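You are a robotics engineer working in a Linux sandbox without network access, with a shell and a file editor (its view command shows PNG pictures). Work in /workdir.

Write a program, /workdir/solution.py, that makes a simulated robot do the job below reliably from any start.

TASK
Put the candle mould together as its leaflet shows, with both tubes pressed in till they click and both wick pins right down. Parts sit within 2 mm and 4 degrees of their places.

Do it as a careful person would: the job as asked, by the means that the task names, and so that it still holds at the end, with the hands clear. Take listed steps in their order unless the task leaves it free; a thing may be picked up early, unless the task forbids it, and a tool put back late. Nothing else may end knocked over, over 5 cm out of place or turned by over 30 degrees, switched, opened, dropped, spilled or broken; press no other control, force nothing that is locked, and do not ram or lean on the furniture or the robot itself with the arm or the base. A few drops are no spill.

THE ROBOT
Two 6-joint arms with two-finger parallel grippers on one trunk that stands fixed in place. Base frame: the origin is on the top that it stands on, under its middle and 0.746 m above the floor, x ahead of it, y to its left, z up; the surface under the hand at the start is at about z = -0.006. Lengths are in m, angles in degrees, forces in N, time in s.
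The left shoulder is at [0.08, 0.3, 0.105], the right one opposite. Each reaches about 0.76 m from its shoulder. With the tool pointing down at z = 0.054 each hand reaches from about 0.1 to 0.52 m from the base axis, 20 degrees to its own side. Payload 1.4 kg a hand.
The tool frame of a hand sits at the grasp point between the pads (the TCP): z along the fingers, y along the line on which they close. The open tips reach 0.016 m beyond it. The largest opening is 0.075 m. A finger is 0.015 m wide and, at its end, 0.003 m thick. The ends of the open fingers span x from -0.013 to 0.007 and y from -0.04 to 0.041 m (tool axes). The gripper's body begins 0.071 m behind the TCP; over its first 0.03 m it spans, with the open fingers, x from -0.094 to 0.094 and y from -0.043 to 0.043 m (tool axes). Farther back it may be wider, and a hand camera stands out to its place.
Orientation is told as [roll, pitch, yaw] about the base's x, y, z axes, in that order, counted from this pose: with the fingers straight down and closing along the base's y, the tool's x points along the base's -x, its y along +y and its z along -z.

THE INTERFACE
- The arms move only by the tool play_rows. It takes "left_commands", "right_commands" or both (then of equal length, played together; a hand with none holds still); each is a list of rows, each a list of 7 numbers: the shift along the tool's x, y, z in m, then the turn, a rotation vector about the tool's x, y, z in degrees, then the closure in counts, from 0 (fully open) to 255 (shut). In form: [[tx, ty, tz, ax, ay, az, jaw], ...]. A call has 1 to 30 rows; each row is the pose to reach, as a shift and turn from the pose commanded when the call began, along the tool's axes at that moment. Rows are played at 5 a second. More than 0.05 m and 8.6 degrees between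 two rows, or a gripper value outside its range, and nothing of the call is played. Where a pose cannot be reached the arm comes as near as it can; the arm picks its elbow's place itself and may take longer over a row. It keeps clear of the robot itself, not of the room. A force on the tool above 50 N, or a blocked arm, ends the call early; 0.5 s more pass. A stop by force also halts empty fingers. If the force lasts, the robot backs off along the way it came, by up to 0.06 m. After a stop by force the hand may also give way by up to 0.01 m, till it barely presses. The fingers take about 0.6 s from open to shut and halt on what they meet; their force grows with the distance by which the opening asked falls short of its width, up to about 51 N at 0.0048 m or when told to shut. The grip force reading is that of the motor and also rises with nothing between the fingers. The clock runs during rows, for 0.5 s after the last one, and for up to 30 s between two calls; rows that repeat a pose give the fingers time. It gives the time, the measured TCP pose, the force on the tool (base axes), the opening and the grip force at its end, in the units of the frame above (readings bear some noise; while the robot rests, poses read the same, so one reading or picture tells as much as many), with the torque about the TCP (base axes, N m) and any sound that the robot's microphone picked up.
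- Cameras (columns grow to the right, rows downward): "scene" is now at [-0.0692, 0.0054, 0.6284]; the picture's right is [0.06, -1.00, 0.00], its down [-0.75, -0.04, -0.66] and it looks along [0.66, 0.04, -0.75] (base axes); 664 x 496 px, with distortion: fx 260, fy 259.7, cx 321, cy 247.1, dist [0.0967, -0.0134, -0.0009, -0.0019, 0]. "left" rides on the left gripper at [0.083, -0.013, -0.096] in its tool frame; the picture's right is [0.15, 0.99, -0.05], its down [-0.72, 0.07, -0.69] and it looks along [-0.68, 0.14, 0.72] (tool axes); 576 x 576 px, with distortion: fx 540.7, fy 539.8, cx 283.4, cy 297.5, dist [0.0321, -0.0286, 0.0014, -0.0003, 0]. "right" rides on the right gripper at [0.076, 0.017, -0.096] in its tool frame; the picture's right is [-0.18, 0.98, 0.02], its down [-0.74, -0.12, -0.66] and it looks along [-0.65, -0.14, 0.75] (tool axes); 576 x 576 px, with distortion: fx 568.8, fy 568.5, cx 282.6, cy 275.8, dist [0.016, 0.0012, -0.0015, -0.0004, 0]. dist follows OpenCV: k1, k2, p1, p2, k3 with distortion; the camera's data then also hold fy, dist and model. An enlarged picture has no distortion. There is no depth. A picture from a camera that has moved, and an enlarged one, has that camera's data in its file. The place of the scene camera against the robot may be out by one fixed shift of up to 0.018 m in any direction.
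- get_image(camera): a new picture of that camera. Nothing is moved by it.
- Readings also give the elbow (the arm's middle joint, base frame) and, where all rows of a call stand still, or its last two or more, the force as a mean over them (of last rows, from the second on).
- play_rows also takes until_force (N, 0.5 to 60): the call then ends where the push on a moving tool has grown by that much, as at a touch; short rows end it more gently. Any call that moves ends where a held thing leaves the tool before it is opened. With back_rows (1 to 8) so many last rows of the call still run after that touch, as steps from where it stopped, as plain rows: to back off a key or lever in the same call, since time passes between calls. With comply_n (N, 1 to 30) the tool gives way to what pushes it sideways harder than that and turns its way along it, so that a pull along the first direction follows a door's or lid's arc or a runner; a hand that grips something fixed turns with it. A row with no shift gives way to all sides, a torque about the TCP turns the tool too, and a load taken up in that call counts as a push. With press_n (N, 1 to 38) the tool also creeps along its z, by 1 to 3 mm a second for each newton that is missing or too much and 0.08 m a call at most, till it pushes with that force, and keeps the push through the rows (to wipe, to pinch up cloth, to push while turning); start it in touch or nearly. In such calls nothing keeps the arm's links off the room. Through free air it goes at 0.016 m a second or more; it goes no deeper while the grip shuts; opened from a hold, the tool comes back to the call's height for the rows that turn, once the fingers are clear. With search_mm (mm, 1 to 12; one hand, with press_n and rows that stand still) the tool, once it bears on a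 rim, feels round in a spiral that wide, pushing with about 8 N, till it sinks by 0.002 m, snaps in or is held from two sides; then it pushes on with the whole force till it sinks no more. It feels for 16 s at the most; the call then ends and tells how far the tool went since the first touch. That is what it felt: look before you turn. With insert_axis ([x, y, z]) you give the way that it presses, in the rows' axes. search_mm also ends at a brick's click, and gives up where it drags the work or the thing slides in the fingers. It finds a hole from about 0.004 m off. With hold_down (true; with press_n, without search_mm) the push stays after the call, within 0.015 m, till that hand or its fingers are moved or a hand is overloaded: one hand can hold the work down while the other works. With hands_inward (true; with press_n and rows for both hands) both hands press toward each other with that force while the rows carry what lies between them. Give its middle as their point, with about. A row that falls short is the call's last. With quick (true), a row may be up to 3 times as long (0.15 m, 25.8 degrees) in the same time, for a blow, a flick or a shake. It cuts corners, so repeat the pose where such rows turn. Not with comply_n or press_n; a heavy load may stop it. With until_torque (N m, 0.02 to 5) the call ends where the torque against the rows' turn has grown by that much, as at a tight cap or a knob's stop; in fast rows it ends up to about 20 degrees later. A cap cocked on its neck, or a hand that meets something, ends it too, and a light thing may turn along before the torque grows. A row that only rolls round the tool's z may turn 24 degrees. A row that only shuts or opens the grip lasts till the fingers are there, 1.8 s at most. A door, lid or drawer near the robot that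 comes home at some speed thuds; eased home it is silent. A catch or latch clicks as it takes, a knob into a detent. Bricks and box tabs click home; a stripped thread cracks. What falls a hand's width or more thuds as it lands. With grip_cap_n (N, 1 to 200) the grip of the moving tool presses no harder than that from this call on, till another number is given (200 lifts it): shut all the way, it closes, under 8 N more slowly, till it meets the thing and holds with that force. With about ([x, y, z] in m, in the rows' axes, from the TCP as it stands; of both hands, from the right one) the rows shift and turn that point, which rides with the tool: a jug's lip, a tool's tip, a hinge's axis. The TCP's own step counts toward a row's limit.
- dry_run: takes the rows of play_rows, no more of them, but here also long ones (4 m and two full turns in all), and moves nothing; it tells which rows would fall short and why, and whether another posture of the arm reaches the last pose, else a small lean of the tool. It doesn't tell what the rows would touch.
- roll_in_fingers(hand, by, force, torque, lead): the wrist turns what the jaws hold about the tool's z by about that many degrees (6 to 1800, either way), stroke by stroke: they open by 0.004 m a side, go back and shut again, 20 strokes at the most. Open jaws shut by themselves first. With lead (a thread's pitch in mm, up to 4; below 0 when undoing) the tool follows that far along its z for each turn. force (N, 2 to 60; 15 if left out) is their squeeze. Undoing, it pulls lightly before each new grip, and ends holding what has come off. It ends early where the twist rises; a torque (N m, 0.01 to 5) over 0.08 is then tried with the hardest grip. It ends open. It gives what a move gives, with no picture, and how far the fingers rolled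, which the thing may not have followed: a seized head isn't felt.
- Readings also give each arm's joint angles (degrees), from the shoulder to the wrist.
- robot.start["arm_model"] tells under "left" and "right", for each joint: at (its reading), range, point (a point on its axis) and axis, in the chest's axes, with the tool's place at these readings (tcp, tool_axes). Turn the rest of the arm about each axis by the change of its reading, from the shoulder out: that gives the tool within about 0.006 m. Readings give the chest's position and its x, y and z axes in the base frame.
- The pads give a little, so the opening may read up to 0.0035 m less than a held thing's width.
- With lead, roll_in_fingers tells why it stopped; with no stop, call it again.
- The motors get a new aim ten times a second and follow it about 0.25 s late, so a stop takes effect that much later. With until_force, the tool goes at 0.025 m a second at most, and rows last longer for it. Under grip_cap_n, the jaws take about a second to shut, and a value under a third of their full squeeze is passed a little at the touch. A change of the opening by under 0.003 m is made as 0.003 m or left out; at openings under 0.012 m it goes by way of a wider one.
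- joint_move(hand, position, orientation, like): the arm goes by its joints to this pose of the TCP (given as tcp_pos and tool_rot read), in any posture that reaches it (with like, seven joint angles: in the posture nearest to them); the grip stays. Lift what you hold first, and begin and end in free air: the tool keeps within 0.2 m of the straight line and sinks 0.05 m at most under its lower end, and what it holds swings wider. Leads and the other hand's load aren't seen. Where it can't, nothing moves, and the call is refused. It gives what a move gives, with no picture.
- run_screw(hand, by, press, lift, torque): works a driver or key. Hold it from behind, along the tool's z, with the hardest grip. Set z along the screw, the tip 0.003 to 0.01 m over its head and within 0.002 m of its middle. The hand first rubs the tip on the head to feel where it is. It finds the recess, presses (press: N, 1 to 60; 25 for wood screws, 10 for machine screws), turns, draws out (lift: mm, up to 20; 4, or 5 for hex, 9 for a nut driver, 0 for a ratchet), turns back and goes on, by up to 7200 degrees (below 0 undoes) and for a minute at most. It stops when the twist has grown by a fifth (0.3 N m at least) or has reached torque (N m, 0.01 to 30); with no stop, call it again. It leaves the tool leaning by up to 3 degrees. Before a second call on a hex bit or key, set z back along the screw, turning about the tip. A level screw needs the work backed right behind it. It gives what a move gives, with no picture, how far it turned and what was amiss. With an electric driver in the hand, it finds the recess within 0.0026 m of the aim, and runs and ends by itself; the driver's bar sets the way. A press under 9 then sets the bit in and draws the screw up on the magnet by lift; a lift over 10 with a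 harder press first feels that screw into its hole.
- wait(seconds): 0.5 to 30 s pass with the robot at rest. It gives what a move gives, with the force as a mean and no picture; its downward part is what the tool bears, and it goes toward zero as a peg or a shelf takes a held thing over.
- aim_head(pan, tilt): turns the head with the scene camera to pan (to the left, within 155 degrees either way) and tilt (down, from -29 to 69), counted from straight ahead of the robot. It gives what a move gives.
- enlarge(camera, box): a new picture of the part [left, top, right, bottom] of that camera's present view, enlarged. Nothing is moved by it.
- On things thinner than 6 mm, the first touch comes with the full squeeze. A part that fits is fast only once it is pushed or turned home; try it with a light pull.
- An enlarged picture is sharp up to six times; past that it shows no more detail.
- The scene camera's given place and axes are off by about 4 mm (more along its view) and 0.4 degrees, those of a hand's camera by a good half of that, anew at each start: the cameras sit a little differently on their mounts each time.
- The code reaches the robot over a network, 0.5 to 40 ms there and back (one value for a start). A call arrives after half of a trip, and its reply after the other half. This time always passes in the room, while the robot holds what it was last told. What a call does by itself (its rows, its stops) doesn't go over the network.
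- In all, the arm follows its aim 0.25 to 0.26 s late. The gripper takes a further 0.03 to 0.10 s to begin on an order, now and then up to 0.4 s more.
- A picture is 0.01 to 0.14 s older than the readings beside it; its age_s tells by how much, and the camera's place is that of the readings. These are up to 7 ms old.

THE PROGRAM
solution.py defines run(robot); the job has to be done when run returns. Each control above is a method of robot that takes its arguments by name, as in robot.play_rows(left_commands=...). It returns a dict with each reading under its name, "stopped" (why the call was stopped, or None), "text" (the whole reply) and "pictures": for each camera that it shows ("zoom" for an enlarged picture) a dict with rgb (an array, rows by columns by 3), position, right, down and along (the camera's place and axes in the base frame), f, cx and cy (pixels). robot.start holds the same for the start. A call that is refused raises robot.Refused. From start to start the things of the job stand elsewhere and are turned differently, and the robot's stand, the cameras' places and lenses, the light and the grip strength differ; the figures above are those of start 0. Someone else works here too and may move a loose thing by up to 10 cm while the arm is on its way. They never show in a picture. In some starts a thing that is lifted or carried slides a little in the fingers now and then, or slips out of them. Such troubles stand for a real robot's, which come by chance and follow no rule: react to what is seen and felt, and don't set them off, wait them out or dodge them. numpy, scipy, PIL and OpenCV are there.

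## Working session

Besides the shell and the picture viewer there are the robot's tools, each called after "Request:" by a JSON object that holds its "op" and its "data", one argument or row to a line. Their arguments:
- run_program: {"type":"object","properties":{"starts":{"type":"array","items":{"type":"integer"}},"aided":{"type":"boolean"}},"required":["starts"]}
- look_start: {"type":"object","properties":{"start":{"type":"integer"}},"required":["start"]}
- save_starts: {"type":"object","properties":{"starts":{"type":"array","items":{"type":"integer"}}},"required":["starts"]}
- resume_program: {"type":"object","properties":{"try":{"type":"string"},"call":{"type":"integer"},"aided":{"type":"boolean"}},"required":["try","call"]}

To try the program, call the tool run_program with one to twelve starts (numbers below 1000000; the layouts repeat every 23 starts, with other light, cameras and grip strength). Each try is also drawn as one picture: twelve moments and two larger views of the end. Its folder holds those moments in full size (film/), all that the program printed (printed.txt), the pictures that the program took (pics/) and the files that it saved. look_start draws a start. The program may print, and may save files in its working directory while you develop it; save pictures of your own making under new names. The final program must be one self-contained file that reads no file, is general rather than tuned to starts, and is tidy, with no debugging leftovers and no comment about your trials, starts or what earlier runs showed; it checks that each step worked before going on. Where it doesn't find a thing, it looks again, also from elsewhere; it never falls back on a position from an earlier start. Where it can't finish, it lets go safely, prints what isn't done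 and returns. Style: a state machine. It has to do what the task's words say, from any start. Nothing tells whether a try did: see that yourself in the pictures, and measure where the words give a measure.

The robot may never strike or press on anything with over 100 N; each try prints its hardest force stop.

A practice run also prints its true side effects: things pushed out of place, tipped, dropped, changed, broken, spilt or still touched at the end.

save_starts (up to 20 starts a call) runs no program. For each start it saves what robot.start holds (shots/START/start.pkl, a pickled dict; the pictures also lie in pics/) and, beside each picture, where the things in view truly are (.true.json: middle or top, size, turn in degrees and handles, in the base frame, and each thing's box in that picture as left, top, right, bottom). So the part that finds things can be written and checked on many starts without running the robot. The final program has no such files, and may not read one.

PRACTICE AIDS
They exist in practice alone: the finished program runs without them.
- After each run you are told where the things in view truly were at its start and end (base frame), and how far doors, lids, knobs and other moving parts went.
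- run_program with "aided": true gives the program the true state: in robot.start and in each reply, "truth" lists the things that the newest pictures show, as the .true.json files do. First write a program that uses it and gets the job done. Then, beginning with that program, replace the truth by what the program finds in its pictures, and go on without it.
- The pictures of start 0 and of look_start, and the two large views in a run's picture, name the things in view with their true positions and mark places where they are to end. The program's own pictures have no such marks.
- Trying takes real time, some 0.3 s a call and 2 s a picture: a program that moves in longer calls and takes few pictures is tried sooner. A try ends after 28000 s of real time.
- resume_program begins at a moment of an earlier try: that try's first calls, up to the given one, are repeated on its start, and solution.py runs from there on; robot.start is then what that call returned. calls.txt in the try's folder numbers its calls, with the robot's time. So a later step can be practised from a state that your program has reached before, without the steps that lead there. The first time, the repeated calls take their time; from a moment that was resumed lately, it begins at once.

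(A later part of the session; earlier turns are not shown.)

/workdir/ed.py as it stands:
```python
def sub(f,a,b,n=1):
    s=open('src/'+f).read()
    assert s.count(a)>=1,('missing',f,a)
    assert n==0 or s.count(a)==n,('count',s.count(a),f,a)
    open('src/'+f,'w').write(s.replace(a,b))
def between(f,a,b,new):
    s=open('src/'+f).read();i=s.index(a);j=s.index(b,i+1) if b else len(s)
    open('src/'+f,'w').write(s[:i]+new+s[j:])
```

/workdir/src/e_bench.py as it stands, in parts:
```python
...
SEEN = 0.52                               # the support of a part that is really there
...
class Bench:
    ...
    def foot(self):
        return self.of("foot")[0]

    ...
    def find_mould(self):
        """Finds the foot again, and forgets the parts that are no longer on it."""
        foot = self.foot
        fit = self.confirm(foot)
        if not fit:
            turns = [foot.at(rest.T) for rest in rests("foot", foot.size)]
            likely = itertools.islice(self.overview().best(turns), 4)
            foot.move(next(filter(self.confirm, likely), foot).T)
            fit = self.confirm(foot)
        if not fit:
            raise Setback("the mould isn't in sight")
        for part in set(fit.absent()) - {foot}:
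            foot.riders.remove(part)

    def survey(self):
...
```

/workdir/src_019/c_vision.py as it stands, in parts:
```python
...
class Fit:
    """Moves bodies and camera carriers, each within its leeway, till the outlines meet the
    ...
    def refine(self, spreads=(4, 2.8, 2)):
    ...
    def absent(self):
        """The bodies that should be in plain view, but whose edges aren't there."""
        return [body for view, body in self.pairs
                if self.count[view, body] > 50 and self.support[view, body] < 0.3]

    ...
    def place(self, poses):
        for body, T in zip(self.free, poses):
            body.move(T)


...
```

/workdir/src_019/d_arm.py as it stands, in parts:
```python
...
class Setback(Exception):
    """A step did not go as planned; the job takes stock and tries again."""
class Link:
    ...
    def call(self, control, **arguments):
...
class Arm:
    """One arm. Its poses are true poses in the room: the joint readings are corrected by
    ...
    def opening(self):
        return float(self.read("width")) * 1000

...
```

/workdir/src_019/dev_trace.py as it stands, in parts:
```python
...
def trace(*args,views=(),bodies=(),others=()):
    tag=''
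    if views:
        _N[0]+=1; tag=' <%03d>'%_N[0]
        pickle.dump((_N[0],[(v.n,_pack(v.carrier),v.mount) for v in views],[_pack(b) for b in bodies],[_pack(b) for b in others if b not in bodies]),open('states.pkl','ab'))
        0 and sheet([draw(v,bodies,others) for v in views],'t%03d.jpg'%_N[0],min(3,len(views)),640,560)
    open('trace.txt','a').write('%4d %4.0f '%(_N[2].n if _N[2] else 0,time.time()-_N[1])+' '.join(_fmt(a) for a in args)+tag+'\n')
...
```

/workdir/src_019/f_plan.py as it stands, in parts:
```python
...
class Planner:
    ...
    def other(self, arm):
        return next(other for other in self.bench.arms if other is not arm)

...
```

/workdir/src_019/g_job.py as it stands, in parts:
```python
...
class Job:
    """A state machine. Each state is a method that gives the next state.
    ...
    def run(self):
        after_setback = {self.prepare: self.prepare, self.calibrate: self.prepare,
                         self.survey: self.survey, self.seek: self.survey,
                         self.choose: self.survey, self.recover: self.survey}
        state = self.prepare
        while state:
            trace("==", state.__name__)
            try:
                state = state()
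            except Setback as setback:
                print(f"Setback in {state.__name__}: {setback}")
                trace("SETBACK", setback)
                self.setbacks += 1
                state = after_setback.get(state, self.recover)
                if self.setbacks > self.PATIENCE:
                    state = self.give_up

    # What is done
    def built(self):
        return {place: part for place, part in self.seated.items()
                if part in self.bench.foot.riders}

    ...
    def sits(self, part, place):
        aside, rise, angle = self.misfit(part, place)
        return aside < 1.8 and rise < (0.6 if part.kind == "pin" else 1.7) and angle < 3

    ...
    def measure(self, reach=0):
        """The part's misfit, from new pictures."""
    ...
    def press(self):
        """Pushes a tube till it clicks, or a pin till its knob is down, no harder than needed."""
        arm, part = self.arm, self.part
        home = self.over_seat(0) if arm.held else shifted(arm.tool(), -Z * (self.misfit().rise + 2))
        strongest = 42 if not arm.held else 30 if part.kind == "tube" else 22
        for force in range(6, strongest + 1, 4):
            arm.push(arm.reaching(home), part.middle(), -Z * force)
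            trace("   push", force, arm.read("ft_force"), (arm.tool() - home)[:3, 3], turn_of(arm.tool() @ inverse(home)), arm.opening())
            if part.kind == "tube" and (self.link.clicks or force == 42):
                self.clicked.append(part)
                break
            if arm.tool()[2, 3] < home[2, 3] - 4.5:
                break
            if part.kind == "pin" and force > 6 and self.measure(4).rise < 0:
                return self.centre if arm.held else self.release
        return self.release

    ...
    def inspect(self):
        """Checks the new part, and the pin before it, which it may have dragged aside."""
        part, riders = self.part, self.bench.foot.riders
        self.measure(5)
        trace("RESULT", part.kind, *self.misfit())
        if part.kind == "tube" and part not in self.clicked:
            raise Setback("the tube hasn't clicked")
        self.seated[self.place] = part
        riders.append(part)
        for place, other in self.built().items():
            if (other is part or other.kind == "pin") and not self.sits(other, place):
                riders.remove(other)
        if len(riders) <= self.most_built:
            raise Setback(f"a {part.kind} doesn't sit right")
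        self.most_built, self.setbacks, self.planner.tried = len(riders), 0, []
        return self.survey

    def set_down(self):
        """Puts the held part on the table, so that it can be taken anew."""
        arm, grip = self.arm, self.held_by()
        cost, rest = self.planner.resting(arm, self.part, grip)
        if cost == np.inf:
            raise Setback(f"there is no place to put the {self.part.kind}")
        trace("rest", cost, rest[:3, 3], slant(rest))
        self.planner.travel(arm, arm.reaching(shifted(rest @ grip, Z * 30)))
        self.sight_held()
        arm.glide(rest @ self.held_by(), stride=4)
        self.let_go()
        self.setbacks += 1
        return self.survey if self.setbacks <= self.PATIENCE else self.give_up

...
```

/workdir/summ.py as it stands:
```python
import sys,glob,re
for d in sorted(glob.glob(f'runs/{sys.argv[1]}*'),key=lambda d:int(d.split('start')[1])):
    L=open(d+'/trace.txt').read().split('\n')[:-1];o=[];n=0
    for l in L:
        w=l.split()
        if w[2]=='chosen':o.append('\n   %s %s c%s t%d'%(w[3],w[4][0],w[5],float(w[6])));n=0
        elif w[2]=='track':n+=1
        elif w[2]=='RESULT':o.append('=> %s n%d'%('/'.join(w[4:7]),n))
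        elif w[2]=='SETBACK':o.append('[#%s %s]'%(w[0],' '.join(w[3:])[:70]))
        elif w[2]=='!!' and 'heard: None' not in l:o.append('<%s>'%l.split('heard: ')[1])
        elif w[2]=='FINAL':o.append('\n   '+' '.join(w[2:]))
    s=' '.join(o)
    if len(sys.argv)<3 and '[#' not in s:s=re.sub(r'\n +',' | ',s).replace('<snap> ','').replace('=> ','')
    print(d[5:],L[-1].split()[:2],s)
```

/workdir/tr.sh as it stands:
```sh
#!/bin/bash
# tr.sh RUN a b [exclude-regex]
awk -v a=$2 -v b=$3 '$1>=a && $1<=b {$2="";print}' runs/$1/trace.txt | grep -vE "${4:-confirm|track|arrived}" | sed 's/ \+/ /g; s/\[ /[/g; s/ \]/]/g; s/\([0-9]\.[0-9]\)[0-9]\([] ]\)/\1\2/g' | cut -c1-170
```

View /workdir/runs/019_start100/film.png

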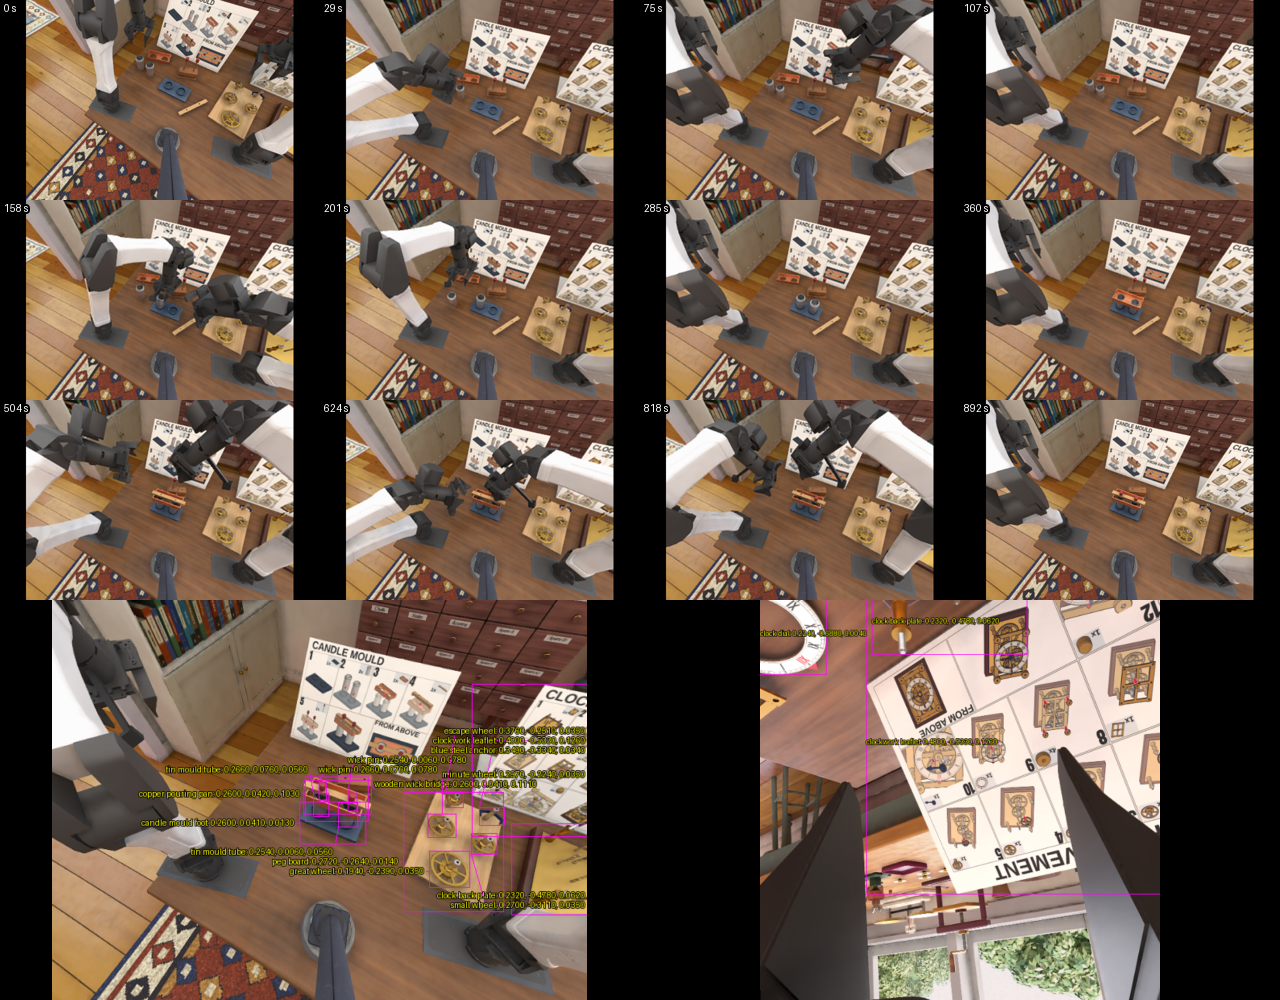

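```bash
cd /workdir && grep -h "!!" runs/01[6-9]*/trace.txt | grep -v "None heard: snap" | cut -c1-200 | head; grep -l "left the\|isn't between" runs/01[6-9]*/trace.txt; for d in runs/01[7-9]*; do awk -v d=$d '/== lift/{f=1} f&&/sight/{print d, $0; f=0}' $d/trace.txt; done | sed 's/[][]//g' | awk '$7>3||$8>4' | cut -c1-100
```

```text
 151  332   !! play_rows stopped in row 7 (left hand): the held thing left the tool; the commanded pose is now the measured one heard: None
runs/017_start10/trace.txt
runs/017_start5  274  624 sight 0.76 158  3.25  2.    0.8   1.23 -2.31  0.38 <085>
runs/018_start8  292  518 sight 0.75 0 3.10 1.02 <095>
runs/019_start104  114  330 sight 0.71 0 13.20 0.59 <044>
runs/019_start106  383 1000 sight 0.78 0 3.01 1.78 <120>
runs/019_start107  301  746 sight 0.85 0 4.42 1.96 <098>
runs/019_start109  253  697 sight 0.81 0 3.05 1.71 <088>
runs/019_start112  237  537 sight 0.77 0 10.29 1.87 <078>
```

```bash
cd /workdir && ./tr.sh 017_start10 143 165 "xxx"; sed -n 148,156p runs/017_start10/calls.txt | cut -c1-200; grep -A3 "^#151 " runs/017_start10/texts.txt | cut -c1-600; cat sim.py
```

```text
143 arrived [-0.1 -0.3 0.4 -0.2 -0.1 0.1] [0.2 0.8 -0.7 0.0 0.1 -0.4]
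144 == grasp
145 sight 0.7 386 [1.1 3.4 -1.4 0.0 -0.2 -0.2] <048>
147 sight 0.7 397 [0.2 2.2 -0.3 0.1 -0.1 0.2] <049>
149 sight 0.7 425 [-0.5 -0.6 0.0 0.0 0.0 0.1] <050>
149 off [0.7 0.1 0.4] [-0. 0.2 -0.2]
150 gripped 58.8 59.0 54.7
150 == lift
151 !! play_rows stopped in row 7 (left hand): the held thing left the tool; the commanded pose is now the measured one heard: None
151 SETBACK the left arm was stopped: stopped in row 7 (left hand): the held thing left the tool; the commanded pose is now the measured one
151 == recover
154 == survey
154 travel left 1 -0.0 [23.8 107.2] [-40.0 -19.1 95.5 72.7 87.9 0.2]
155 arrived [0.1 -0.2 0.0 -0.0 -0.0 -0.2] [-0.2 -0.2 0.1 0.2 0.0 0.5]
156 confirm foot 0.8 [246.0 137.2 0.1] <051>
157 confirm block 0.8 [415.4 97.8 -0.0] <052>
158 confirm pan 0.2 [407.6 242.1 20.7] <053>
159 confirm bridge 0.9 [296.9 -52.2 0.] <054>
160 confirm pin 0.7 [402.4 72.1 6.7] <055>
161 confirm pin 0.8 [419.1 123.4 5.7] <056>
163 confirm pan 0.8 [391.6 238.5 -0.0] <057>
163 == choose
163 chosen pan left 3.9 0.0 [0 0 88.0] 9
163 == approach
163 travel left 1 -0.0 [107.2 24.5] [3.0 12.8 105.6 60.6 87.9 107.1]
164 arrived [-0.0 -0.0 0.1 -0.1 0.0 0.0] [0.1 0.5 0.1 -0.0 -0.0 0.2]
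165 == grasp
148 213.5 s play_rows
149 213.5 s get_image
150 215.2 s play_rows
151 216.9 s play_rows
152 218.4 s play_rows
153 221.0 s play_rows
154 222.1 s play_rows
155 228.3 s play_rows
156 228.3 s enlarge
#151 play_rows {}
t: 216.9
left_tcp_pos: [0.4179, 0.2408, 0.0352]
left_tool_rot: [-0.1, -2.3, -75.1]
# offline kinematic harness: python3 sim.py FIRST LAST [seed]  (seed>0: one part moved <=10cm)
exec(open('dev.py').read().split('if __name__')[0])
NAMES={'candle mould foot':'foot','copper pouring pan':'pan','wooden wick bridge':'bridge','wick pin':'pin','tin mould tube':'tube','wick pin block':'block'}
LOG=[];VERB=int(os.environ.get('V',0))
def trace(*a,**k):
    LOG.append(a)
    if VERB and not str(a[0]).startswith(' '): print(*a)
def world(n):
    th={}
    for c in('scene','left','right'):
        for t in json.load(open(f'shots/{n}/pics/000_{c}.true.json'))['things']: th[t['name'],tuple(t['centre'])]=t
    th=list(th.values());foot=[t for t in th if t['name']=='candle mould foot'][0]
    z0=foot['foot_top_z'][0]*1000;size=max(foot['size'])*1000/150
    parts=[];leaf=[];clutter=[]
    for t in th:
        c=np.array(t['centre'])*1000;s=np.array(t['size'])*1000;k=NAMES.get(t['name']);yaw=t['yaw']
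        c[2]=t['foot_top_z'][0]*1000-z0
        if k:
            if s[1]>s[0]+5:yaw+=90
            parts.append(Body(k,pose(turn(Z*yaw),c),SHAPES[k],size))
        elif 'leaflet' in t['name']:
            if s[0]>s[1]:yaw+=90
            if np.cos(np.radians(yaw))<0:yaw+=180
            b=Body('leaflet',pose(turn(Z*yaw),c-heading(yaw)*90),leaflet_shape(max(s[:2])+10))
            (leaf if abs(c[1])<520 else clutter).append(b)
        else: clutter.append(Body(t['name'],pose(turn(Z*yaw),c),block_of((-s[0]/2,-s[1]/2,0),(s[0]/2,s[1]/2,s[2]))))
    return parts,leaf,clutter,z0
class Fake:
    class Refused(Exception):pass
    def __init__(s,n): s.start=pickle.load(open(f'shots/{n}/start.pkl','rb'));s.r={k:v for k,v in s.start.items() if k!='pictures'};s.rows=0;s.worst={}
    def bind(s,job,clutter):
        s.job=job;s.clutter=clutter;s.cmd={a.side:a.read_pose() for a in job.arms};s.q={a.side:a.joints() for a in job.arms}
    def play_rows(s,**k):
        for arm in s.job.arms:
            rows=k.get(arm.side+'_commands');d=arm.side
            if not rows:continue
            assert len(rows)<=30
            base=s.cmd[d];text='';inhand=inverse(arm.tool())@arm.held.T if arm.held else None
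            for i,row in enumerate(rows):
                T=base@pose(turn(row[3:6]),np.array(row[:3])*1000);a=apart(T,s.cmd[d])
                if a[0]>50 or a[1]>8.6: raise s.Refused('row too long %s'%(a,))
                q,ok=arm.solve(T,s.q[d]);s.cmd[d]=T;s.rows+=1
                if not ok or (q<arm.limits[:,0]-.5).any() or (q>arm.limits[:,1]+.5).any():text='out of reach';q=q.clip(*arm.limits.T)
                e=q-s.q[d];s.q[d]=s.q[d]+np.sign(e)*np.maximum(np.abs(e)-arm.TRAIL,0)
                if np.abs(e).max()>1 and i%2:
                    B=arm.bodies(s.q[d])+([arm.held.at(arm.tool(s.q[d])@inhand)] if arm.held else [])
                    for o in s.clutter+s.job.bench.leaflets+s.job.planner.other(arm).bodies():
                        g=min(b.gap(o) for b in B)
                        if g<s.worst.get(o.kind,(15,))[0]:s.worst[o.kind]=(round(g),STATE[0])
            w=75*(1-rows[-1][6]/255)
            if s.job.hold and w<1:w=s.job.hold.width*s.job.part.size
            T=arm.forward(s.q[d])[0];s.r=dict(s.r)
            s.r.update({d+'_tcp_pos':T[:3,3]/1000,d+'_tool_rot':Rotation.from_matrix(T[:3,:3]@FINGERS_DOWN).as_euler('xyz',degrees=True),d+'_joint angles':np.insert(s.q[d],2,0),d+'_width':w/1000,'text':text,'stopped':None})
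        return s.r
STATE=[''];Job.PATIENCE=3
def simulate(n,seed=0):
    LOG.clear();parts,leaf,clutter,z0=world(n);rng=np.random.default_rng([n,seed]);note=''
    robot=Fake(n);job=Job(robot);robot.bind(job,clutter);b=job.bench
    for a in job.arms:a.find_mount=lambda p:None
    if seed:
        p=rng.choice([p for p in parts if p.kind!='pin']);group=[p]+[q for q in parts if p.kind=='block' and q.kind=='pin' and q.gap(p)<0];T0=[g.T for g in group]
        for _ in range(200):
            d=heading(rng.uniform(0,360))*rng.uniform(40,100);a=rng.uniform(-20,20)
            for g,T in zip(group,T0):g.T=shifted(turned(T,Z*a,T0[0][:3,3]),d)
            if p.T[0,3]>140 and all(p.gap(o)>8 and length(p.middle()-o.middle())>30 for o in parts+leaf+clutter if o not in group):break
        else:
            for g,T in zip(group,T0):g.T=T
        note='%s->(%d,%d)'%(p.kind,*p.T[:2,3])
    def first_look():
        b.head=Body('head',pose(p=(-66,20,620-z0)));b.leaflets=leaf;b.parts=list(parts)
        if hasattr(b,'clutter'): b.clutter=[c for c in clutter if c.kind!='leaflet']
        for a in job.arms:a.shift=np.array([0,0,-z0]);a.offsets=rng.normal(size=6)*(.5,.5,.5,2,2,2)
    b.first_look=first_look;b.survey=lambda *a,**k:None;b.track=lambda *a,**k:True;b.confirm=lambda *a,**k:True;b.glance=lambda:None;b.spots=[flat(p.middle()) for p in parts if p.kind!='foot']
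    def sight(part,*a,**k):
        if part is job.arm.held and not hasattr(part,'slid'):
            part.slid=1;T=job.arm.tool();part.T=turned(part.T,T[:3,1]*rng.normal()*(2.5 if part.kind=='pin' else 1.5),apply(T,PINCH))
        return 0.0
    job.sight=sight
    def calibrate():
        for arm in job.arms:
            for q in job.planner.tour(arm,4):job.planner.travel(arm,q,margin=45)
            job.planner.travel(arm,arm.parked(),margin=45)
        return job.choose
    def press():
        job.arm.glide(job.over_seat(0));job.clicked.append(job.part);return job.release
    rel=job.release
    def release():
        job.part.T=job.home(job.part,job.place);job.arm.held=None;return rel()
    job.calibrate=calibrate if os.environ.get('TOUR') else job.choose;job.press=press;job.release=release
    globals()['JOB']=job
    t=time.time();import io,contextlib
    with contextlib.redirect_stdout(sys.stdout if VERB else io.StringIO()): job.run()
    o=[]
    for l in LOG:
        if l[0]=='chosen':o.append('%s%s c%.1f t%d'%(l[1][:2]+l[1][-1]*(l[1][-1] in'!_'),l[2][0].upper(),l[3],l[4]))
        if l[0]=='SETBACK':
            x='[%s]'%str(l[1])[4:30];o.append('[]' if x in o else x)
        if l[0]=='post' and l[1] is None:o.append('NOPOST')
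        if l[0]=='rest':o.append('[rest %d]'%l[3])
    ok=not job.undone()
    print(n,seed,note,'ok' if ok else 'FAIL','%ds'%(time.time()-t),robot.rows,robot.worst or '',*(o if not ok or any(x[0] in'[N' for x in o) or os.environ.get('ALL') else []),flush=True)
_tr=trace
def trace(*a,**k):
    if a[0]=='==':STATE[0]=a[1]+(':'+JOB.part.kind if 'JOB' in globals() and JOB.part else '')
    _tr(*a,**k)
if __name__=='__main__':
    from multiprocessing import Pool
    a=[int(x) for x in sys.argv[1:]];seeds=range(a[2],a[-1]+1) if len(a)>2 else [0]
    jobs=[(n,s) for s in seeds for n in range(a[0],a[1]+1)]
    if len(jobs)==1:simulate(*jobs[0])
    else:
        with Pool(2) as p:p.starmap(simulate,jobs,1)
```

```bash
cd /workdir && python3 - <<'E'
from ed import *
sub('e_bench.py','''        for part in set(fit.absent()) - {foot}:
            foot.riders.remove(part)
''','''        for view, part in fit.pairs[1:]:
            alone = Fit([(view, part)], {part: (1.5, 1)}, fit.others)
            if part in fit.absent() and alone.refine((2.5, 2)) < SEEN:
                foot.riders.remove(part)
            alone.place(alone.priors)
''')
sub('g_job.py','''                state = after_setback.get(state, self.recover)
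                if self.setbacks > self.PATIENCE:
                    state = self.give_up
''','''                state = after_setback.get(state, self.recover)
            if self.setbacks > self.PATIENCE and state not in (self.finish, None):
                state = self.give_up
''')
sub('g_job.py','''        self.setbacks += 1
        return self.survey if self.setbacks <= self.PATIENCE else self.give_up
''','''        self.setbacks += 1
        return self.survey
''')
between('g_job.py','''        for place, other in self.built().items():
            if (other is part''','''    def set_down(self):''','''        for place, other in self.built().items():
            if (other is part or other.kind == "pin") and not self.sits(other, place):
                riders.remove(other)
        if len(riders) <= self.most_built:
            raise Setback("no more parts sit right than before")
        self.most_built, self.setbacks, self.planner.tried = len(riders), 0, []
        return self.survey

''')
sub('g_job.py','''            if part.kind == "pin" and force > 6 and self.measure(4).rise < 0:
                return self.centre if arm.held else self.release
''','''            if part.kind == "pin" and force > 6 and self.measure(4).rise < (force - 10) / 20:
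                return self.centre if arm.held else self.release
''')
E
sed -n '/def inspect/,/def set_down/p' src/g_job.py
cat > src/dev_drop.py <<'E'


_DROP={}
_play=Arm.play
_carry=Job.carry
def _carry2(self):
    if 'rng' not in _DROP:
        _DROP['rng']=rng=np.random.default_rng(int(abs(sum(self.link.start['left_tcp_pos'])*1e4)))
        _DROP['todo']=[k for k,p in DROPS if rng.random()<p] or [DROPS[0][0]]
    if self.part.kind in _DROP['todo']:
        _DROP['todo'].remove(self.part.kind); _DROP['now']=_DROP['rng'].uniform(*SHARE)
    return _carry(self)
_carry2.__name__='carry'
Job.carry=_carry2
def _play2(self,poses):
    if self.held and _DROP.get('now') and len(poses)>6:
        n=max(2,int(len(poses)*_DROP.pop('now')))
        _play(self,poses[:n])
        trace("SETBACK","DROP",self.held.kind,self.held.T[:3,3])
        jaw=int(255*(1-min(75,self.opening()+10)/75))
        side=(self.command[:3,:3].T@np.array([*_DROP['rng'].normal(size=2)*KICK,0])/1000).tolist()
        self.link.call("play_rows",**{self.side+"_commands":[[0]*6+[jaw],side+[0]*3+[jaw],side+[0]*3+[jaw],side+[0]*3+[jaw],[0]*6+[jaw]]+[[0]*6+[255]]*4})
        raise Setback("the held thing left the tool")
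    return _play(self,poses)
Arm.play=_play2
DROPS=[('tube',.6),('pan',.3),('bridge',.4),('pin',.7)];SHARE=(.15,.6);KICK=6
E
./build.sh src/dev_drop.py
```

```text
    def inspect(self):
        """Checks the new part, and the pin before it, which it may have dragged aside."""
        part, riders = self.part, self.bench.foot.riders
        self.measure(5)
        trace("RESULT", part.kind, *self.misfit())
        if part.kind == "tube" and part not in self.clicked:
            raise Setback("the tube hasn't clicked")
        self.seated[self.place] = part
        riders.append(part)
        for place, other in self.built().items():
            if (other is part or other.kind == "pin") and not self.sits(other, place):
                riders.remove(other)
        if len(riders) <= self.most_built:
            raise Setback("no more parts sit right than before")
        self.most_built, self.setbacks, self.planner.tried = len(riders), 0, []
        return self.survey

    def set_down(self):
```

Request:
{"op": "run_program", "data": {
  "starts": [0,1,3,6,7,11]
}}

```text
start 0: the program ran to its end; ended at 707 s after 497 calls; force stops 0; side effects: none; picture: runs/020_start0/film.png
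truly, at the start (base frame, m): candle mould foot middle [0.3, 0.073, 0.007], turned -85.0 degrees; copper pouring pan middle [0.413, 0.263, 0.005], turned -92.0 degrees; wooden wick bridge middle [0.364, -0.043, 0.003], turned 6.0 degrees; wick pin middle [0.387, 0.099, 0.056], turned -62.0 degrees; wick pin middle [0.409, 0.062, 0.056], turned -62.0 degrees; tin mould tube middle [0.295, 0.278, 0.032], turned -72.0 degrees; tin mould tube middle [0.196, 0.169, 0.032], turned -89.0 degrees; small wheel middle [0.397, -0.266, 0.034], turned -83.0 degrees; blue steel anchor middle [0.488, -0.253, 0.031], turned -83.0 degrees; peg board middle [0.378, -0.217, 0.01], turned -83.0 degrees; minute wheel middle [0.385, -0.166, 0.034], turned -83.0 degrees; great wheel middle [0.287, -0.228, 0.034], turned -83.0 degrees; clock back plate middle [0.384, -0.431, 0.058], turned -83.0 degrees; escape wheel middle [0.477, -0.157, 0.034], turned -83.0 degrees; candle mould leaflet middle [0.575, 0.206, 0.117], turned -79.0 degrees; wick pin block middle [0.399, 0.081, 0.013], turned 28.0 degrees
truly, at the end (base frame, m): candle mould foot middle [0.3, 0.073, 0.007], turned -85.0 degrees; copper pouring pan middle [0.299, 0.073, 0.088], turned -85.0 degrees; wooden wick bridge middle [0.299, 0.072, 0.094], turned -85.0 degrees; wick pin middle [0.302, 0.041, 0.065], turned -117.0 degrees; wick pin middle [0.535, -0.018, -0.001], turned -114.0 degrees; tin mould tube middle [0.303, 0.041, 0.046], turned 132.0 degrees; tin mould tube middle [0.297, 0.105, 0.046], turned -130.0 degrees; clock back plate middle [0.384, -0.431, 0.058], turned -83.0 degrees; great wheel middle [0.287, -0.228, 0.034], turned -83.0 degrees; small wheel middle [0.397, -0.266, 0.034], turned -83.0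 degrees; peg board middle [0.378, -0.217, 0.01], turned -83.0 degrees; clock dial middle [0.48, -0.603, 0.0], turned -70.0 degrees; minute wheel middle [0.385, -0.166, 0.034], turned -83.0 degrees; blue steel anchor middle [0.488, -0.253, 0.031], turned -83.0 degrees
Setback in carry: the held thing left the tool
Setback in grasp: the left hand doesn't see the tube
Setback in carry: the held thing left the tool
Setback in choose: no pin can be taken
Setback in choose: no pin can be taken
Setback in choose: no pin can be taken
Setback in choose: no pin can be taken
Setback in choose: no pin can be taken
Setback in choose: no pin can be taken
Setback in choose: no pin can be taken
Setback in choose: no pin can be taken
Setback in choose: no pin can be taken
Setback in choose: no pin can be taken
Setback in choose: no pin can be taken
Setback in choose: no pin can be taken
Setback in choose: no pin can be taken
Not done: 1 of 2 pin seats still to fill.

start 1: the program ran to its end; ended at 1557 s after 2057 calls; force stops 0; side effects: none; picture: runs/020_start1/film.png
truly, at the start (base frame, m): candle mould foot middle [0.269, 0.12, 0.01], turned -115.0 degrees; copper pouring pan middle [0.418, 0.293, 0.008], turned -85.0 degrees; wooden wick bridge middle [0.295, -0.034, 0.006], turned -6.0 degrees; wick pin middle [0.403, 0.124, 0.066], turned -49.0 degrees; wick pin middle [0.438, 0.084, 0.066], turned -49.0 degrees; tin mould tube middle [0.329, 0.242, 0.039], turned -89.0 degrees; tin mould tube middle [0.331, 0.348, 0.039], turned -78.0 degrees; small wheel middle [0.399, -0.24, 0.035], turned -83.0 degrees; blue steel anchor middle [0.489, -0.227, 0.033], turned -83.0 degrees; clock back plate middle [0.4, -0.396, 0.051], turned -83.0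 degrees; peg board middle [0.38, -0.192, 0.012], turned -83.0 degrees; great wheel middle [0.29, -0.203, 0.035], turned -83.0 degrees; minute wheel middle [0.386, -0.141, 0.035], turned -83.0 degrees; escape wheel middle [0.477, -0.132, 0.035], turned -83.0 degrees; wick pin block middle [0.421, 0.106, 0.017], turned 41.0 degrees; clockwork leaflet middle [0.666, -0.364, 0.132], turned -83.0 degrees
truly, at the end (base frame, m): candle mould foot middle [0.269, 0.12, 0.01], turned -115.0 degrees; copper pouring pan middle [0.421, 0.294, 0.008], turned -87.0 degrees; wooden wick bridge middle [0.295, -0.034, 0.006], turned -6.0 degrees; wick pin middle [0.403, 0.124, 0.066], turned -49.0 degrees; wick pin middle [0.438, 0.084, 0.066], turned -49.0 degrees; tin mould tube middle [0.164, 0.318, 0.017], turned 167.0 degrees; tin mould tube middle [0.284, 0.153, 0.054], turned -158.0 degrees; clock back plate middle [0.4, -0.396, 0.051], turned -83.0 degrees; small wheel middle [0.399, -0.24, 0.035], turned -83.0 degrees; great wheel middle [0.29, -0.203, 0.035], turned -83.0 degrees; clock dial middle [0.477, -0.568, 0.001], turned -113.0 degrees; peg board middle [0.38, -0.192, 0.012], turned -83.0 degrees; blue steel anchor middle [0.489, -0.227, 0.033], turned -83.0 degrees; minute wheel middle [0.386, -0.141, 0.035], turned -83.0 degrees; clock front plate middle [0.47, -0.725, 0.017], turned -83.0 degrees; plate rest middle [0.47, -0.725, 0.003], turned -83.0 degrees
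Setback in lift: the left arm was stopped: stopped in row 7 (left hand): the held thing left the tool; the commanded pose is now the measured one
Setback in carry: the left arm was stopped: stopped in row 5 (left hand): the held thing left the tool; the commanded pose is now the measured one
Setback in carry: the left arm was stopped: stopped in row 5 (left hand): the held thing left the tool; the commanded pose is now the measured one
Setback in grasp: the left arm was stopped: out of reach
Setback in grasp: the left arm was stopped: out of reach
Setback in grasp: the left arm was stopped: out of reach
Setback in grasp: the left arm was stopped: out of reach
Setback in grasp: the left arm was stopped: out of reach
Setback in grasp: the left arm was stopped: out of reach
Setback in grasp: the left arm was stopped: out of reach
Setback in grasp: the left arm was stopped: out of reach
Setback in grasp: the left arm was stopped: out of reach
Setback in grasp: the left arm was stopped: out of reach
Setback in grasp: the left arm was stopped: out of reach
Setback in grasp: the left arm was stopped: out of reach
Not done: 1 of 2 tube seats still to fill.
Not done: 1 of 1 pan seats still to fill.
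Not done: 1 of 1 bridge seats still to fill.
Not done: 2 of 2 pin seats still to fill.

start 3: the program ran to its end; ended at 703 s after 491 calls; force stops 0; side effects: none; picture: runs/020_start3/film.png
truly, at the start (base frame, m): candle mould foot middle [0.307, 0.062, 0.007], turned -86.0 degrees; copper pouring pan middle [0.438, 0.125, 0.006], turned -137.0 degrees; wooden wick bridge middle [0.251, -0.107, 0.004], turned -4.0 degrees; wick pin middle [0.439, -0.003, 0.058], turned -78.0 degrees; wick pin middle [0.445, -0.049, 0.058], turned -85.0 degrees; tin mould tube middle [0.198, 0.212, 0.034], turned -58.0 degrees; tin mould tube middle [0.314, 0.266, 0.034], turned -126.0 degrees; small wheel middle [0.368, -0.282, 0.03], turned -90.0 degrees; blue steel anchor middle [0.448, -0.28, 0.031], turned -90.0 degrees; peg board middle [0.356, -0.238, 0.009], turned -90.0 degrees; minute wheel middle [0.368, -0.194, 0.03], turned -90.0 degrees; escape wheel middle [0.449, -0.195, 0.03], turned -90.0 degrees; great wheel middle [0.276, -0.238, 0.03], turned -90.0 degrees; clock back plate middle [0.315, -0.45, 0.05], turned -85.0 degrees; clockwork leaflet middle [0.59, -0.477, 0.121], turned -93.0 degrees; wick pin block middle [0.443, -0.027, 0.014], turned 5.0 degrees
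truly, at the end (base frame, m): candle mould foot middle [0.307, 0.062, 0.007], turned -86.0 degrees; copper pouring pan middle [0.307, 0.063, 0.09], turned 94.0 degrees; wooden wick bridge middle [0.307, 0.062, 0.102], turned -86.0 degrees; wick pin middle [0.44, 0.041, 0.0], turned -63.0 degrees; wick pin middle [0.309, 0.03, 0.067], turned -25.0 degrees; tin mould tube middle [0.309, 0.03, 0.047], turned -108.0 degrees; tin mould tube middle [0.305, 0.095, 0.047], turned -135.0 degrees; clock back plate middle [0.315, -0.45, 0.05], turned -85.0 degrees; small wheel middle [0.368, -0.282, 0.03], turned -90.0 degrees; great wheel middle [0.276, -0.238, 0.03], turned -90.0 degrees; blue steel anchor middle [0.448, -0.28, 0.031], turned -90.0 degrees; peg board middle [0.356, -0.238, 0.009], turned -90.0 degrees; minute wheel middle [0.368, -0.194, 0.03], turned -90.0 degrees; clock dial middle [0.391, -0.672, 0.001], turned -56.0 degrees; clockwork leaflet middle [0.59, -0.477, 0.121], turned -93.0 degrees; escape wheel middle [0.449, -0.195, 0.03], turned -90.0 degrees
Setback in carry: the held thing left the tool
Setback in carry: the held thing left the tool
Setback in choose: no pin can be taken
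Setback in choose: no pin can be taken
Setback in choose: no pin can be taken
Setback in choose: no pin can be taken
Setback in choose: no pin can be taken
Setback in choose: no pin can be taken
Setback in choose: no pin can be taken
Setback in choose: no pin can be taken
Setback in choose: no pin can be taken
Setback in choose: no pin can be taken
Setback in choose: no pin can be taken
Setback in choose: no pin can be taken
Setback in choose: no pin can be taken
Not done: 1 of 2 pin seats still to fill.

start 6: the program ran to its end; ended at 633 s after 430 calls; force stops 0; side effects: none; picture: runs/020_start6/film.png
truly, at the start (base frame, m): candle mould foot middle [0.258, 0.09, 0.012], turned -94.0 degrees; copper pouring pan middle [0.376, 0.187, 0.01], turned -101.0 degrees; wooden wick bridge middle [0.256, -0.073, 0.008], turned 17.0 degrees; wick pin middle [0.386, 0.043, 0.061], turned -75.0 degrees; wick pin middle [0.399, 0.002, 0.061], turned -75.0 degrees; tin mould tube middle [0.232, 0.198, 0.038], turned -92.0 degrees; tin mould tube middle [0.393, 0.31, 0.038], turned -62.0 degrees; blue steel anchor middle [0.393, -0.287, 0.035], turned -98.0 degrees; small wheel middle [0.313, -0.278, 0.035], turned -98.0 degrees; escape wheel middle [0.405, -0.202, 0.035], turned -98.0 degrees; minute wheel middle [0.325, -0.19, 0.035], turned -98.0 degrees; peg board middle [0.308, -0.232, 0.014], turned -98.0 degrees; great wheel middle [0.228, -0.222, 0.035], turned -98.0 degrees; clockwork leaflet middle [0.557, -0.441, 0.131], turned -92.0 degrees; clock back plate middle [0.288, -0.447, 0.057], turned -82.0 degrees; candle mould leaflet middle [0.568, 0.145, 0.131], turned -92.0 degrees
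truly, at the end (base frame, m): candle mould foot middle [0.258, 0.09, 0.012], turned -94.0 degrees; copper pouring pan middle [0.258, 0.091, 0.092], turned -94.0 degrees; wooden wick bridge middle [0.258, 0.09, 0.099], turned -94.0 degrees; wick pin middle [0.256, 0.058, 0.07], turned -137.0 degrees; wick pin middle [0.414, 0.108, 0.004], turned 80.0 degrees; tin mould tube middle [0.256, 0.059, 0.051], turned -108.0 degrees; tin mould tube middle [0.26, 0.122, 0.051], turned -67.0 degrees; clock back plate middle [0.288, -0.447, 0.057], turned -82.0 degrees; small wheel middle [0.313, -0.278, 0.035], turned -98.0 degrees; clock dial middle [0.334, -0.608, 0.005], turned -114.0 degrees; blue steel anchor middle [0.393, -0.287, 0.035], turned -98.0 degrees; great wheel middle [0.228, -0.222, 0.035], turned -98.0 degrees; peg board middle [0.308, -0.232, 0.014], turned -98.0 degrees; minute wheel middle [0.325, -0.19, 0.035], turned -98.0 degrees; clockwork leaflet middle [0.557, -0.441, 0.131], turned -92.0 degrees; escape wheel middle [0.405, -0.202, 0.035], turned -98.0 degrees
Setback in carry: the held thing left the tool
Setback in choose: no pin can be taken
Setback in choose: no pin can be taken
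Setback in choose: no pin can be taken
Setback in choose: no pin can be taken
Setback in choose: no pin can be taken
Setback in choose: no pin can be taken
Setback in choose: no pin can be taken
Setback in choose: no pin can be taken
Setback in choose: no pin can be taken
Setback in choose: no pin can be taken
Setback in choose: no pin can be taken
Setback in choose: no pin can be taken
Setback in choose: no pin can be taken
Not done: 1 of 2 pin seats still to fill.

start 7: the program ran to its end; ended at 734 s after 486 calls; force stops 0; side effects: none; picture: runs/020_start7/film.png
truly, at the start (base frame, m): candle mould foot middle [0.313, 0.09, 0.004], turned -47.0 degrees; copper pouring pan middle [0.461, 0.251, 0.002], turned -121.0 degrees; wooden wick bridge middle [0.258, -0.082, 0.0], turned -48.0 degrees; wick pin middle [0.435, 0.062, 0.055], turned -77.0 degrees; wick pin middle [0.448, 0.018, 0.055], turned -77.0 degrees; tin mould tube middle [0.428, 0.157, 0.03], turned -106.0 degrees; tin mould tube middle [0.231, 0.294, 0.03], turned -96.0 degrees; blue steel anchor middle [0.432, -0.294, 0.029], turned -92.0 degrees; small wheel middle [0.347, -0.293, 0.029], turned -92.0 degrees; escape wheel middle [0.437, -0.204, 0.029], turned -92.0 degrees; minute wheel middle [0.35, -0.199, 0.029], turned -92.0 degrees; peg board middle [0.336, -0.245, 0.006], turned -92.0 degrees; great wheel middle [0.251, -0.242, 0.029], turned -92.0 degrees; clock back plate middle [0.288, -0.444, 0.046], turned -95.0 degrees; clockwork leaflet middle [0.591, -0.453, 0.126], turned -91.0 degrees; wick pin block middle [0.44, 0.041, 0.011], turned 13.0 degrees
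truly, at the end (base frame, m): candle mould foot middle [0.313, 0.09, 0.004], turned -47.0 degrees; copper pouring pan middle [0.314, 0.09, 0.087], turned 133.0 degrees; wooden wick bridge middle [0.313, 0.09, 0.093], turned -47.0 degrees; wick pin middle [0.291, 0.114, 0.064], turned -94.0 degrees; wick pin middle [0.336, 0.066, 0.063], turned -93.0 degrees; tin mould tube middle [0.336, 0.066, 0.044], turned 165.0 degrees; tin mould tube middle [0.291, 0.114, 0.044], turned -124.0 degrees; clock back plate middle [0.288, -0.444, 0.046], turned -95.0 degrees; small wheel middle [0.347, -0.293, 0.029], turned -92.0 degrees; great wheel middle [0.251, -0.242, 0.029], turned -92.0 degrees; blue steel anchor middle [0.432, -0.294, 0.029], turned -92.0 degrees; clock dial middle [0.361, -0.641, -0.003], turned -44.0 degrees; peg board middle [0.336, -0.245, 0.006], turned -92.0 degrees; minute wheel middle [0.35, -0.199, 0.029], turned -92.0 degrees; clockwork leaflet middle [0.591, -0.453, 0.126], turned -91.0 degrees; escape wheel middle [0.437, -0.204, 0.029], turned -92.0 degrees
Setback in carry: the held thing left the tool
Setback in grasp: the left hand doesn't see the tube
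Setback in lift: the pin isn't where it was
The candle mould is put together.

start 11: the program ran to its end; ended at 665 s after 460 calls; force stops 0; side effects: none; picture: runs/020_start11/film.png
truly, at the start (base frame, m): candle mould foot middle [0.296, 0.094, 0.012], turned -99.0 degrees; copper pouring pan middle [0.423, 0.154, 0.01], turned -84.0 degrees; wooden wick bridge middle [0.243, -0.059, 0.008], turned -19.0 degrees; wick pin middle [0.444, -0.014, 0.069], turned -102.0 degrees; wick pin middle [0.435, -0.063, 0.069], turned -102.0 degrees; tin mould tube middle [0.281, 0.229, 0.042], turned -81.0 degrees; tin mould tube middle [0.346, 0.249, 0.042], turned -68.0 degrees; blue steel anchor middle [0.393, -0.321, 0.035], turned -99.0 degrees; escape wheel middle [0.407, -0.237, 0.033], turned -99.0 degrees; small wheel middle [0.314, -0.31, 0.033], turned -99.0 degrees; minute wheel middle [0.328, -0.223, 0.033], turned -99.0 degrees; peg board middle [0.309, -0.265, 0.013], turned -99.0 degrees; great wheel middle [0.23, -0.252, 0.033], turned -99.0 degrees; clock back plate middle [0.297, -0.476, 0.055], turned -89.0 degrees; clockwork leaflet middle [0.537, -0.509, 0.129], turned -99.0 degrees; wick pin block middle [0.44, -0.039, 0.02], turned -13.0 degrees
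truly, at the end (base frame, m): candle mould foot middle [0.296, 0.094, 0.012], turned -99.0 degrees; copper pouring pan middle [0.423, 0.154, 0.01], turned -84.0 degrees; wooden wick bridge middle [0.243, -0.059, 0.008], turned -19.0 degrees; wick pin middle [0.444, -0.014, 0.069], turned -102.0 degrees; wick pin middle [0.435, -0.063, 0.069], turned -102.0 degrees; tin mould tube middle [0.316, 0.232, 0.019], turned -7.0 degrees; tin mould tube middle [0.302, 0.13, 0.057], turned -79.0 degrees; clock back plate middle [0.297, -0.476, 0.055], turned -89.0 degrees; small wheel middle [0.314, -0.31, 0.033], turned -99.0 degrees; blue steel anchor middle [0.393, -0.321, 0.035], turned -99.0 degrees; great wheel middle [0.23, -0.252, 0.033], turned -99.0 degrees; peg board middle [0.309, -0.265, 0.013], turned -99.0 degrees; minute wheel middle [0.328, -0.223, 0.033], turned -99.0 degrees; clockwork leaflet middle [0.537, -0.509, 0.129], turned -99.0 degrees; escape wheel middle [0.407, -0.237, 0.033], turned -99.0 degrees; clock dial middle [0.318, -0.689, 0.004], turned -106.0 degrees
Setback in grasp: the left hand doesn't see the tube
Setback in carry: the held thing left the tool
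Setback in grasp: the tube isn't between the fingers
Setback in grasp: the tube isn't between the fingers
Setback in grasp: the tube isn't between the fingers
Setback in grasp: the tube isn't between the fingers
Setback in grasp: the tube isn't between the fingers
Setback in grasp: the tube isn't between the fingers
Setback in grasp: the tube isn't between the fingers
Setback in grasp: the tube isn't between the fingers
Setback in grasp: the tube isn't between the fingers
Setback in grasp: the tube isn't between the fingers
Setback in grasp: the tube isn't between the fingers
Setback in grasp: the tube isn't between the fingers
Setback in grasp: the tube isn't between the fingers
Not done: 1 of 2 tube seats still to fill.
Not done: 1 of 1 pan seats still to fill.
Not done: 1 of 1 bridge seats still to fill.
Not done: 2 of 2 pin seats still to fill.
```

```bash
cd /workdir && python3 summ.py 020 | grep -v FINAL | sed 's/\(\[#[0-9]* no pin can be taken\] \)\+/[no pin]/' | cut -c1-200 | awk '!s[substr($0,1,12) substr($0,30)]++' | head -90
```

```text
020_start0 ['497', '873'] 
   tube l c2.09 t8 [#66 DROP tube [323.42 145.95 83.54]] [#67 the held thing left the tool] 
   tube l c2.15 t0 [#95 the left hand doesn't see the tube] 
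   tube l c2.10 t0 <snap> => 0.16/-0.01/0.16 n4 
   tube_ l c6.15 t48 
   tube l c2.26 t8 <snap> => 0.21/0.05/0.25 n4 
   pan l c4.01 t0 => 0.28/-0.04/0.05 n6 
   bridge l c4.98 t8 => 0.04/0.46/0.26 n5 
   pin l c5.25 t26 [#361 DROP pin [363.75 53.02 126.17]] <thud, thud> [#362 the held thing left the tool] 
   pin l c4.98 t26 => 0.25/-0.61/0.25 n9 [no pin]
020_start1 ['2057', '2127'] 
   tube l c1.78 t0 [#61 the left arm was stopped: stopped in row 7 (left hand): the held thing] 
   tube l c1.76 t0 [#87 the left arm was stopped: stopped in row 5 (left hand): the held thing] 
   tube l c1.92 t0 <snap> => 0.11/0.16/0.13 n4 
   tube l c2.01 t0 [#165 the left arm was stopped: stopped in row 5 (left hand): the held thing] 
   tube_ l c5.38 t48 [#333 the left arm was stopped: out of reach] 
   tube_ l c10.39 t48 [#1040 the left arm was stopped: out of reach] 
020_start3 ['491', '949'] 
   tube l c1.68 t0 <snap> => 0.18/0.34/0.07 n4 
   tube l c2.29 t8 <snap> => 0.03/0.11/0.12 n4 
   pan l c3.41 t0 => 0.59/0.05/0.20 n4 
   bridge l c4.90 t8 [#208 DROP bridge [279.4 -20.91 128.01]] <thud> [#209 the held thing left the tool] 
   bridge l c5.03 t8 => 0.72/0.69/1.02 n9 
   pin l c5.36 t26 [#319 DROP pin [448.24 -5.34 84.81]] <thud> [#320 the held thing left the tool] 
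   pin r c5.18 t32 => 0.34/0.22/0.85 n16 [no pin]
020_start6 ['430', '811'] 
   tube l c1.73 t0 <snap> => 0.27/-0.15/0.03 n5 
   tube l c2.55 t0 <snap> => 0.25/0.07/0.08 n4 
   pan l c3.83 t0 => 0.94/-0.13/0.58 n6 
   bridge l c5.48 t0 => 0.19/0.29/0.31 n5 
   pin l c5.52 t26 [#290 DROP pin [391.07 7.97 128.38]] <thud> [#291 the held thing left the tool] 
   pin l c5.12 t26 => 0.02/-0.60/0.32 n10 [no pin]
020_start7 ['486', '1006'] 
   tube l c1.81 t0 [#65 DROP tube [255.49 245.52 84.79]] [#66 the held thing left the tool] 
   tube l c1.74 t0 <snap> => 0.02/0.33/0.04 n6 
   tube l c2.17 t0 [#143 the left hand doesn't see the tube] 
   tube l c2.18 t0 <snap> => 0.05/0.38/0.07 n4 
   pan l c3.02 t0 => 0.76/0.25/0.23 n8 
   bridge l c4.63 t8 => 0.73/0.49/0.66 n7 
   pin l c4.96 t26 [#338 the pin isn't where it was] => 0.20/-0.34/0.46 n10 
   pin l c4.69 t26 => 0.41/-0.44/0.23 n10 
020_start11 ['460', '660'] 
   tube l c1.73 t0 [#55 the left hand doesn't see the tube] 
   tube l c1.73 t0 [#83 DROP tube [295.72 174.79 82.7 ]] [#84 the held thing left the tool] 
   tube l c1.72 t0 <snap> => 0.34/0.17/0.03 n5 
   tube_ l c5.65 t48 [#179 the tube isn't between the fingers] 
   tube_ l c10.68 t48 [#295 the tube isn't between the fingers] 
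```

```bash
cd /workdir && ./tr.sh 020_start1 58 90 "confirm|arrived|glance"; ./tr.sh 020_start1 158 166 "confirm|arrived|glance"; ./tr.sh 020_start1 166 335 "confirm|arrived|glance|least|travel" ; grep -A12 "^#333 " runs/020_start1/texts.txt | cut -c1-400;  grep -A22 "^#333 " runs/020_start1/texts.txt | tail -4| cut -c1-600; for n in 61 87 165; do grep -A8 "^#$n " runs/020_start1/texts.txt | grep -E "left_(tcp|width|grip)" | tr '\n' ' '; echo; done
```

```text
59 sight 0.8 0 [0.4 0.3] <028>
59 off [0.6 -0.4 1.3] [0.0 -0.0 0.4]
60 gripped 41.8 44.0 57.9
60 == lift
61 !! play_rows stopped in row 7 (left hand): the held thing left the tool; the commanded pose is now the measured one heard: None
61 SETBACK the left arm was stopped: stopped in row 7 (left hand): the held thing left the tool; the commanded pose is now the measured one
61 == recover
64 == survey
64 travel left 1 -0.0 [44.2 118.8] [-40.0 -15.3 84.9 80.4 88.3 -1.2]
75 == choose
75 chosen tube left 1.7 0.0 [34.0 0 14.0] [1. 0. 78.6]
75 == approach
76 travel left 1 -0.0 [118.7 24.5] [-9.0 10.8 93.2 76.0 88.3 -9.7]
77 == grasp
78 sight 0.7 0 [1.9 0.4] <037>
80 sight 0.7 0 [0.6 0.1] <038>
82 sight 0.7 0 [0.4 0.1] <039>
82 off [-0.5 -0.6 0.6] [0.1 -0.0 0.2]
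83 gripped 42.2 44.0 57.9
83 == lift
85 sight 0.6 0 [0.5 0.5] <040>
86 == carry
86 travel left 3 -0.0 [22.5 21.0] [31.9 8.8 95.3 75.9 89.0 6.3]
87 !! play_rows stopped in row 5 (left hand): the held thing left the tool; the commanded pose is now the measured one heard: None
87 SETBACK the left arm was stopped: stopped in row 5 (left hand): the held thing left the tool; the commanded pose is now the measured one
87 == recover
90 == survey
90 travel left 1 -0.0 [74.8 119.4] [-40.0 -15.3 84.9 80.4 88.3 -1.2]
158 sight 0.8 0 [0.7 0.1] <066>
160 sight 0.7 0 [0.6 0.2] <067>
160 off [0.8 0.5 0.9] [-0.1 -0.0 0.4]
161 gripped 41.8 44.0 57.9
161 == lift
163 sight 0.7 0 [0.5 0.1] <068>
164 == carry
164 travel left 3 -0.0 [20.7 21.0] [43.9 12.5 91.0 76.3 88.2 18.7]
165 !! play_rows stopped in row 5 (left hand): the held thing left the tool; the commanded pose is now the measured one heard: None
165 SETBACK the left arm was stopped: stopped in row 5 (left hand): the held thing left the tool; the commanded pose is now the measured one
165 == recover
168 == survey
192 == seek
327 == choose
327 chosen tube_ left 5.3 48.0 [-34.0 0 14.0] [-6.7 0. 62.3]
327 == approach
329 == grasp
330 sight 0.6 0 [6.8 1.5] <206>
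332 sight 0.6 0 [0.5 1.1] <207>
333 SETBACK the left arm was stopped: out of reach
333 == recover
#333 play_rows {}
t: 353.6
left_tcp_pos: [0.1612, 0.3388, 0.0458]
left_tool_rot: [-2.2, 38.9, 100.1]
left_ft_force: [-0.6, 0.1, 0.6]
left_torque: [0.02, -0.03, 0.02]
left_width: 0.0619
left_gripper_force: 0.1
left_joint angles: [-67.9, 2.8, 0.0, 140.1, 70.3, 68.5, 26.4]
left_elbow: [0.0721, 0.3311, 0.369]
left hand out of reach, approached as far as the arm can: row 6 (row 6: the arm would meet the robot's body; short by 0.004 m and 0.0 degrees)
right_tcp_pos: [0.2554, -0.4648, 0.2815]
right_tool_rot: [-2.5, -34.7, -36.7]
left joints allow a turn about the tool's z of: [30.0, 0.0]
chest position: [0.0001, -0.0001, 0.105]
chest axes: [[1.0, 0.0, 0.0], [0.0, 1.0, 0.0], [0.0, 0.0, 1.0]]
head pan, tilt: [14.9, 56.1]
left_tcp_pos: [0.3301, 0.241, 0.0994] left_width: 0.0 left_gripper_force: 34.6 
left_tcp_pos: [0.3326, 0.3485, 0.171] left_width: 0.0 left_gripper_force: 42.5 
left_tcp_pos: [0.3328, 0.2399, 0.1651] left_width: 0.0 left_gripper_force: 44.1 
```

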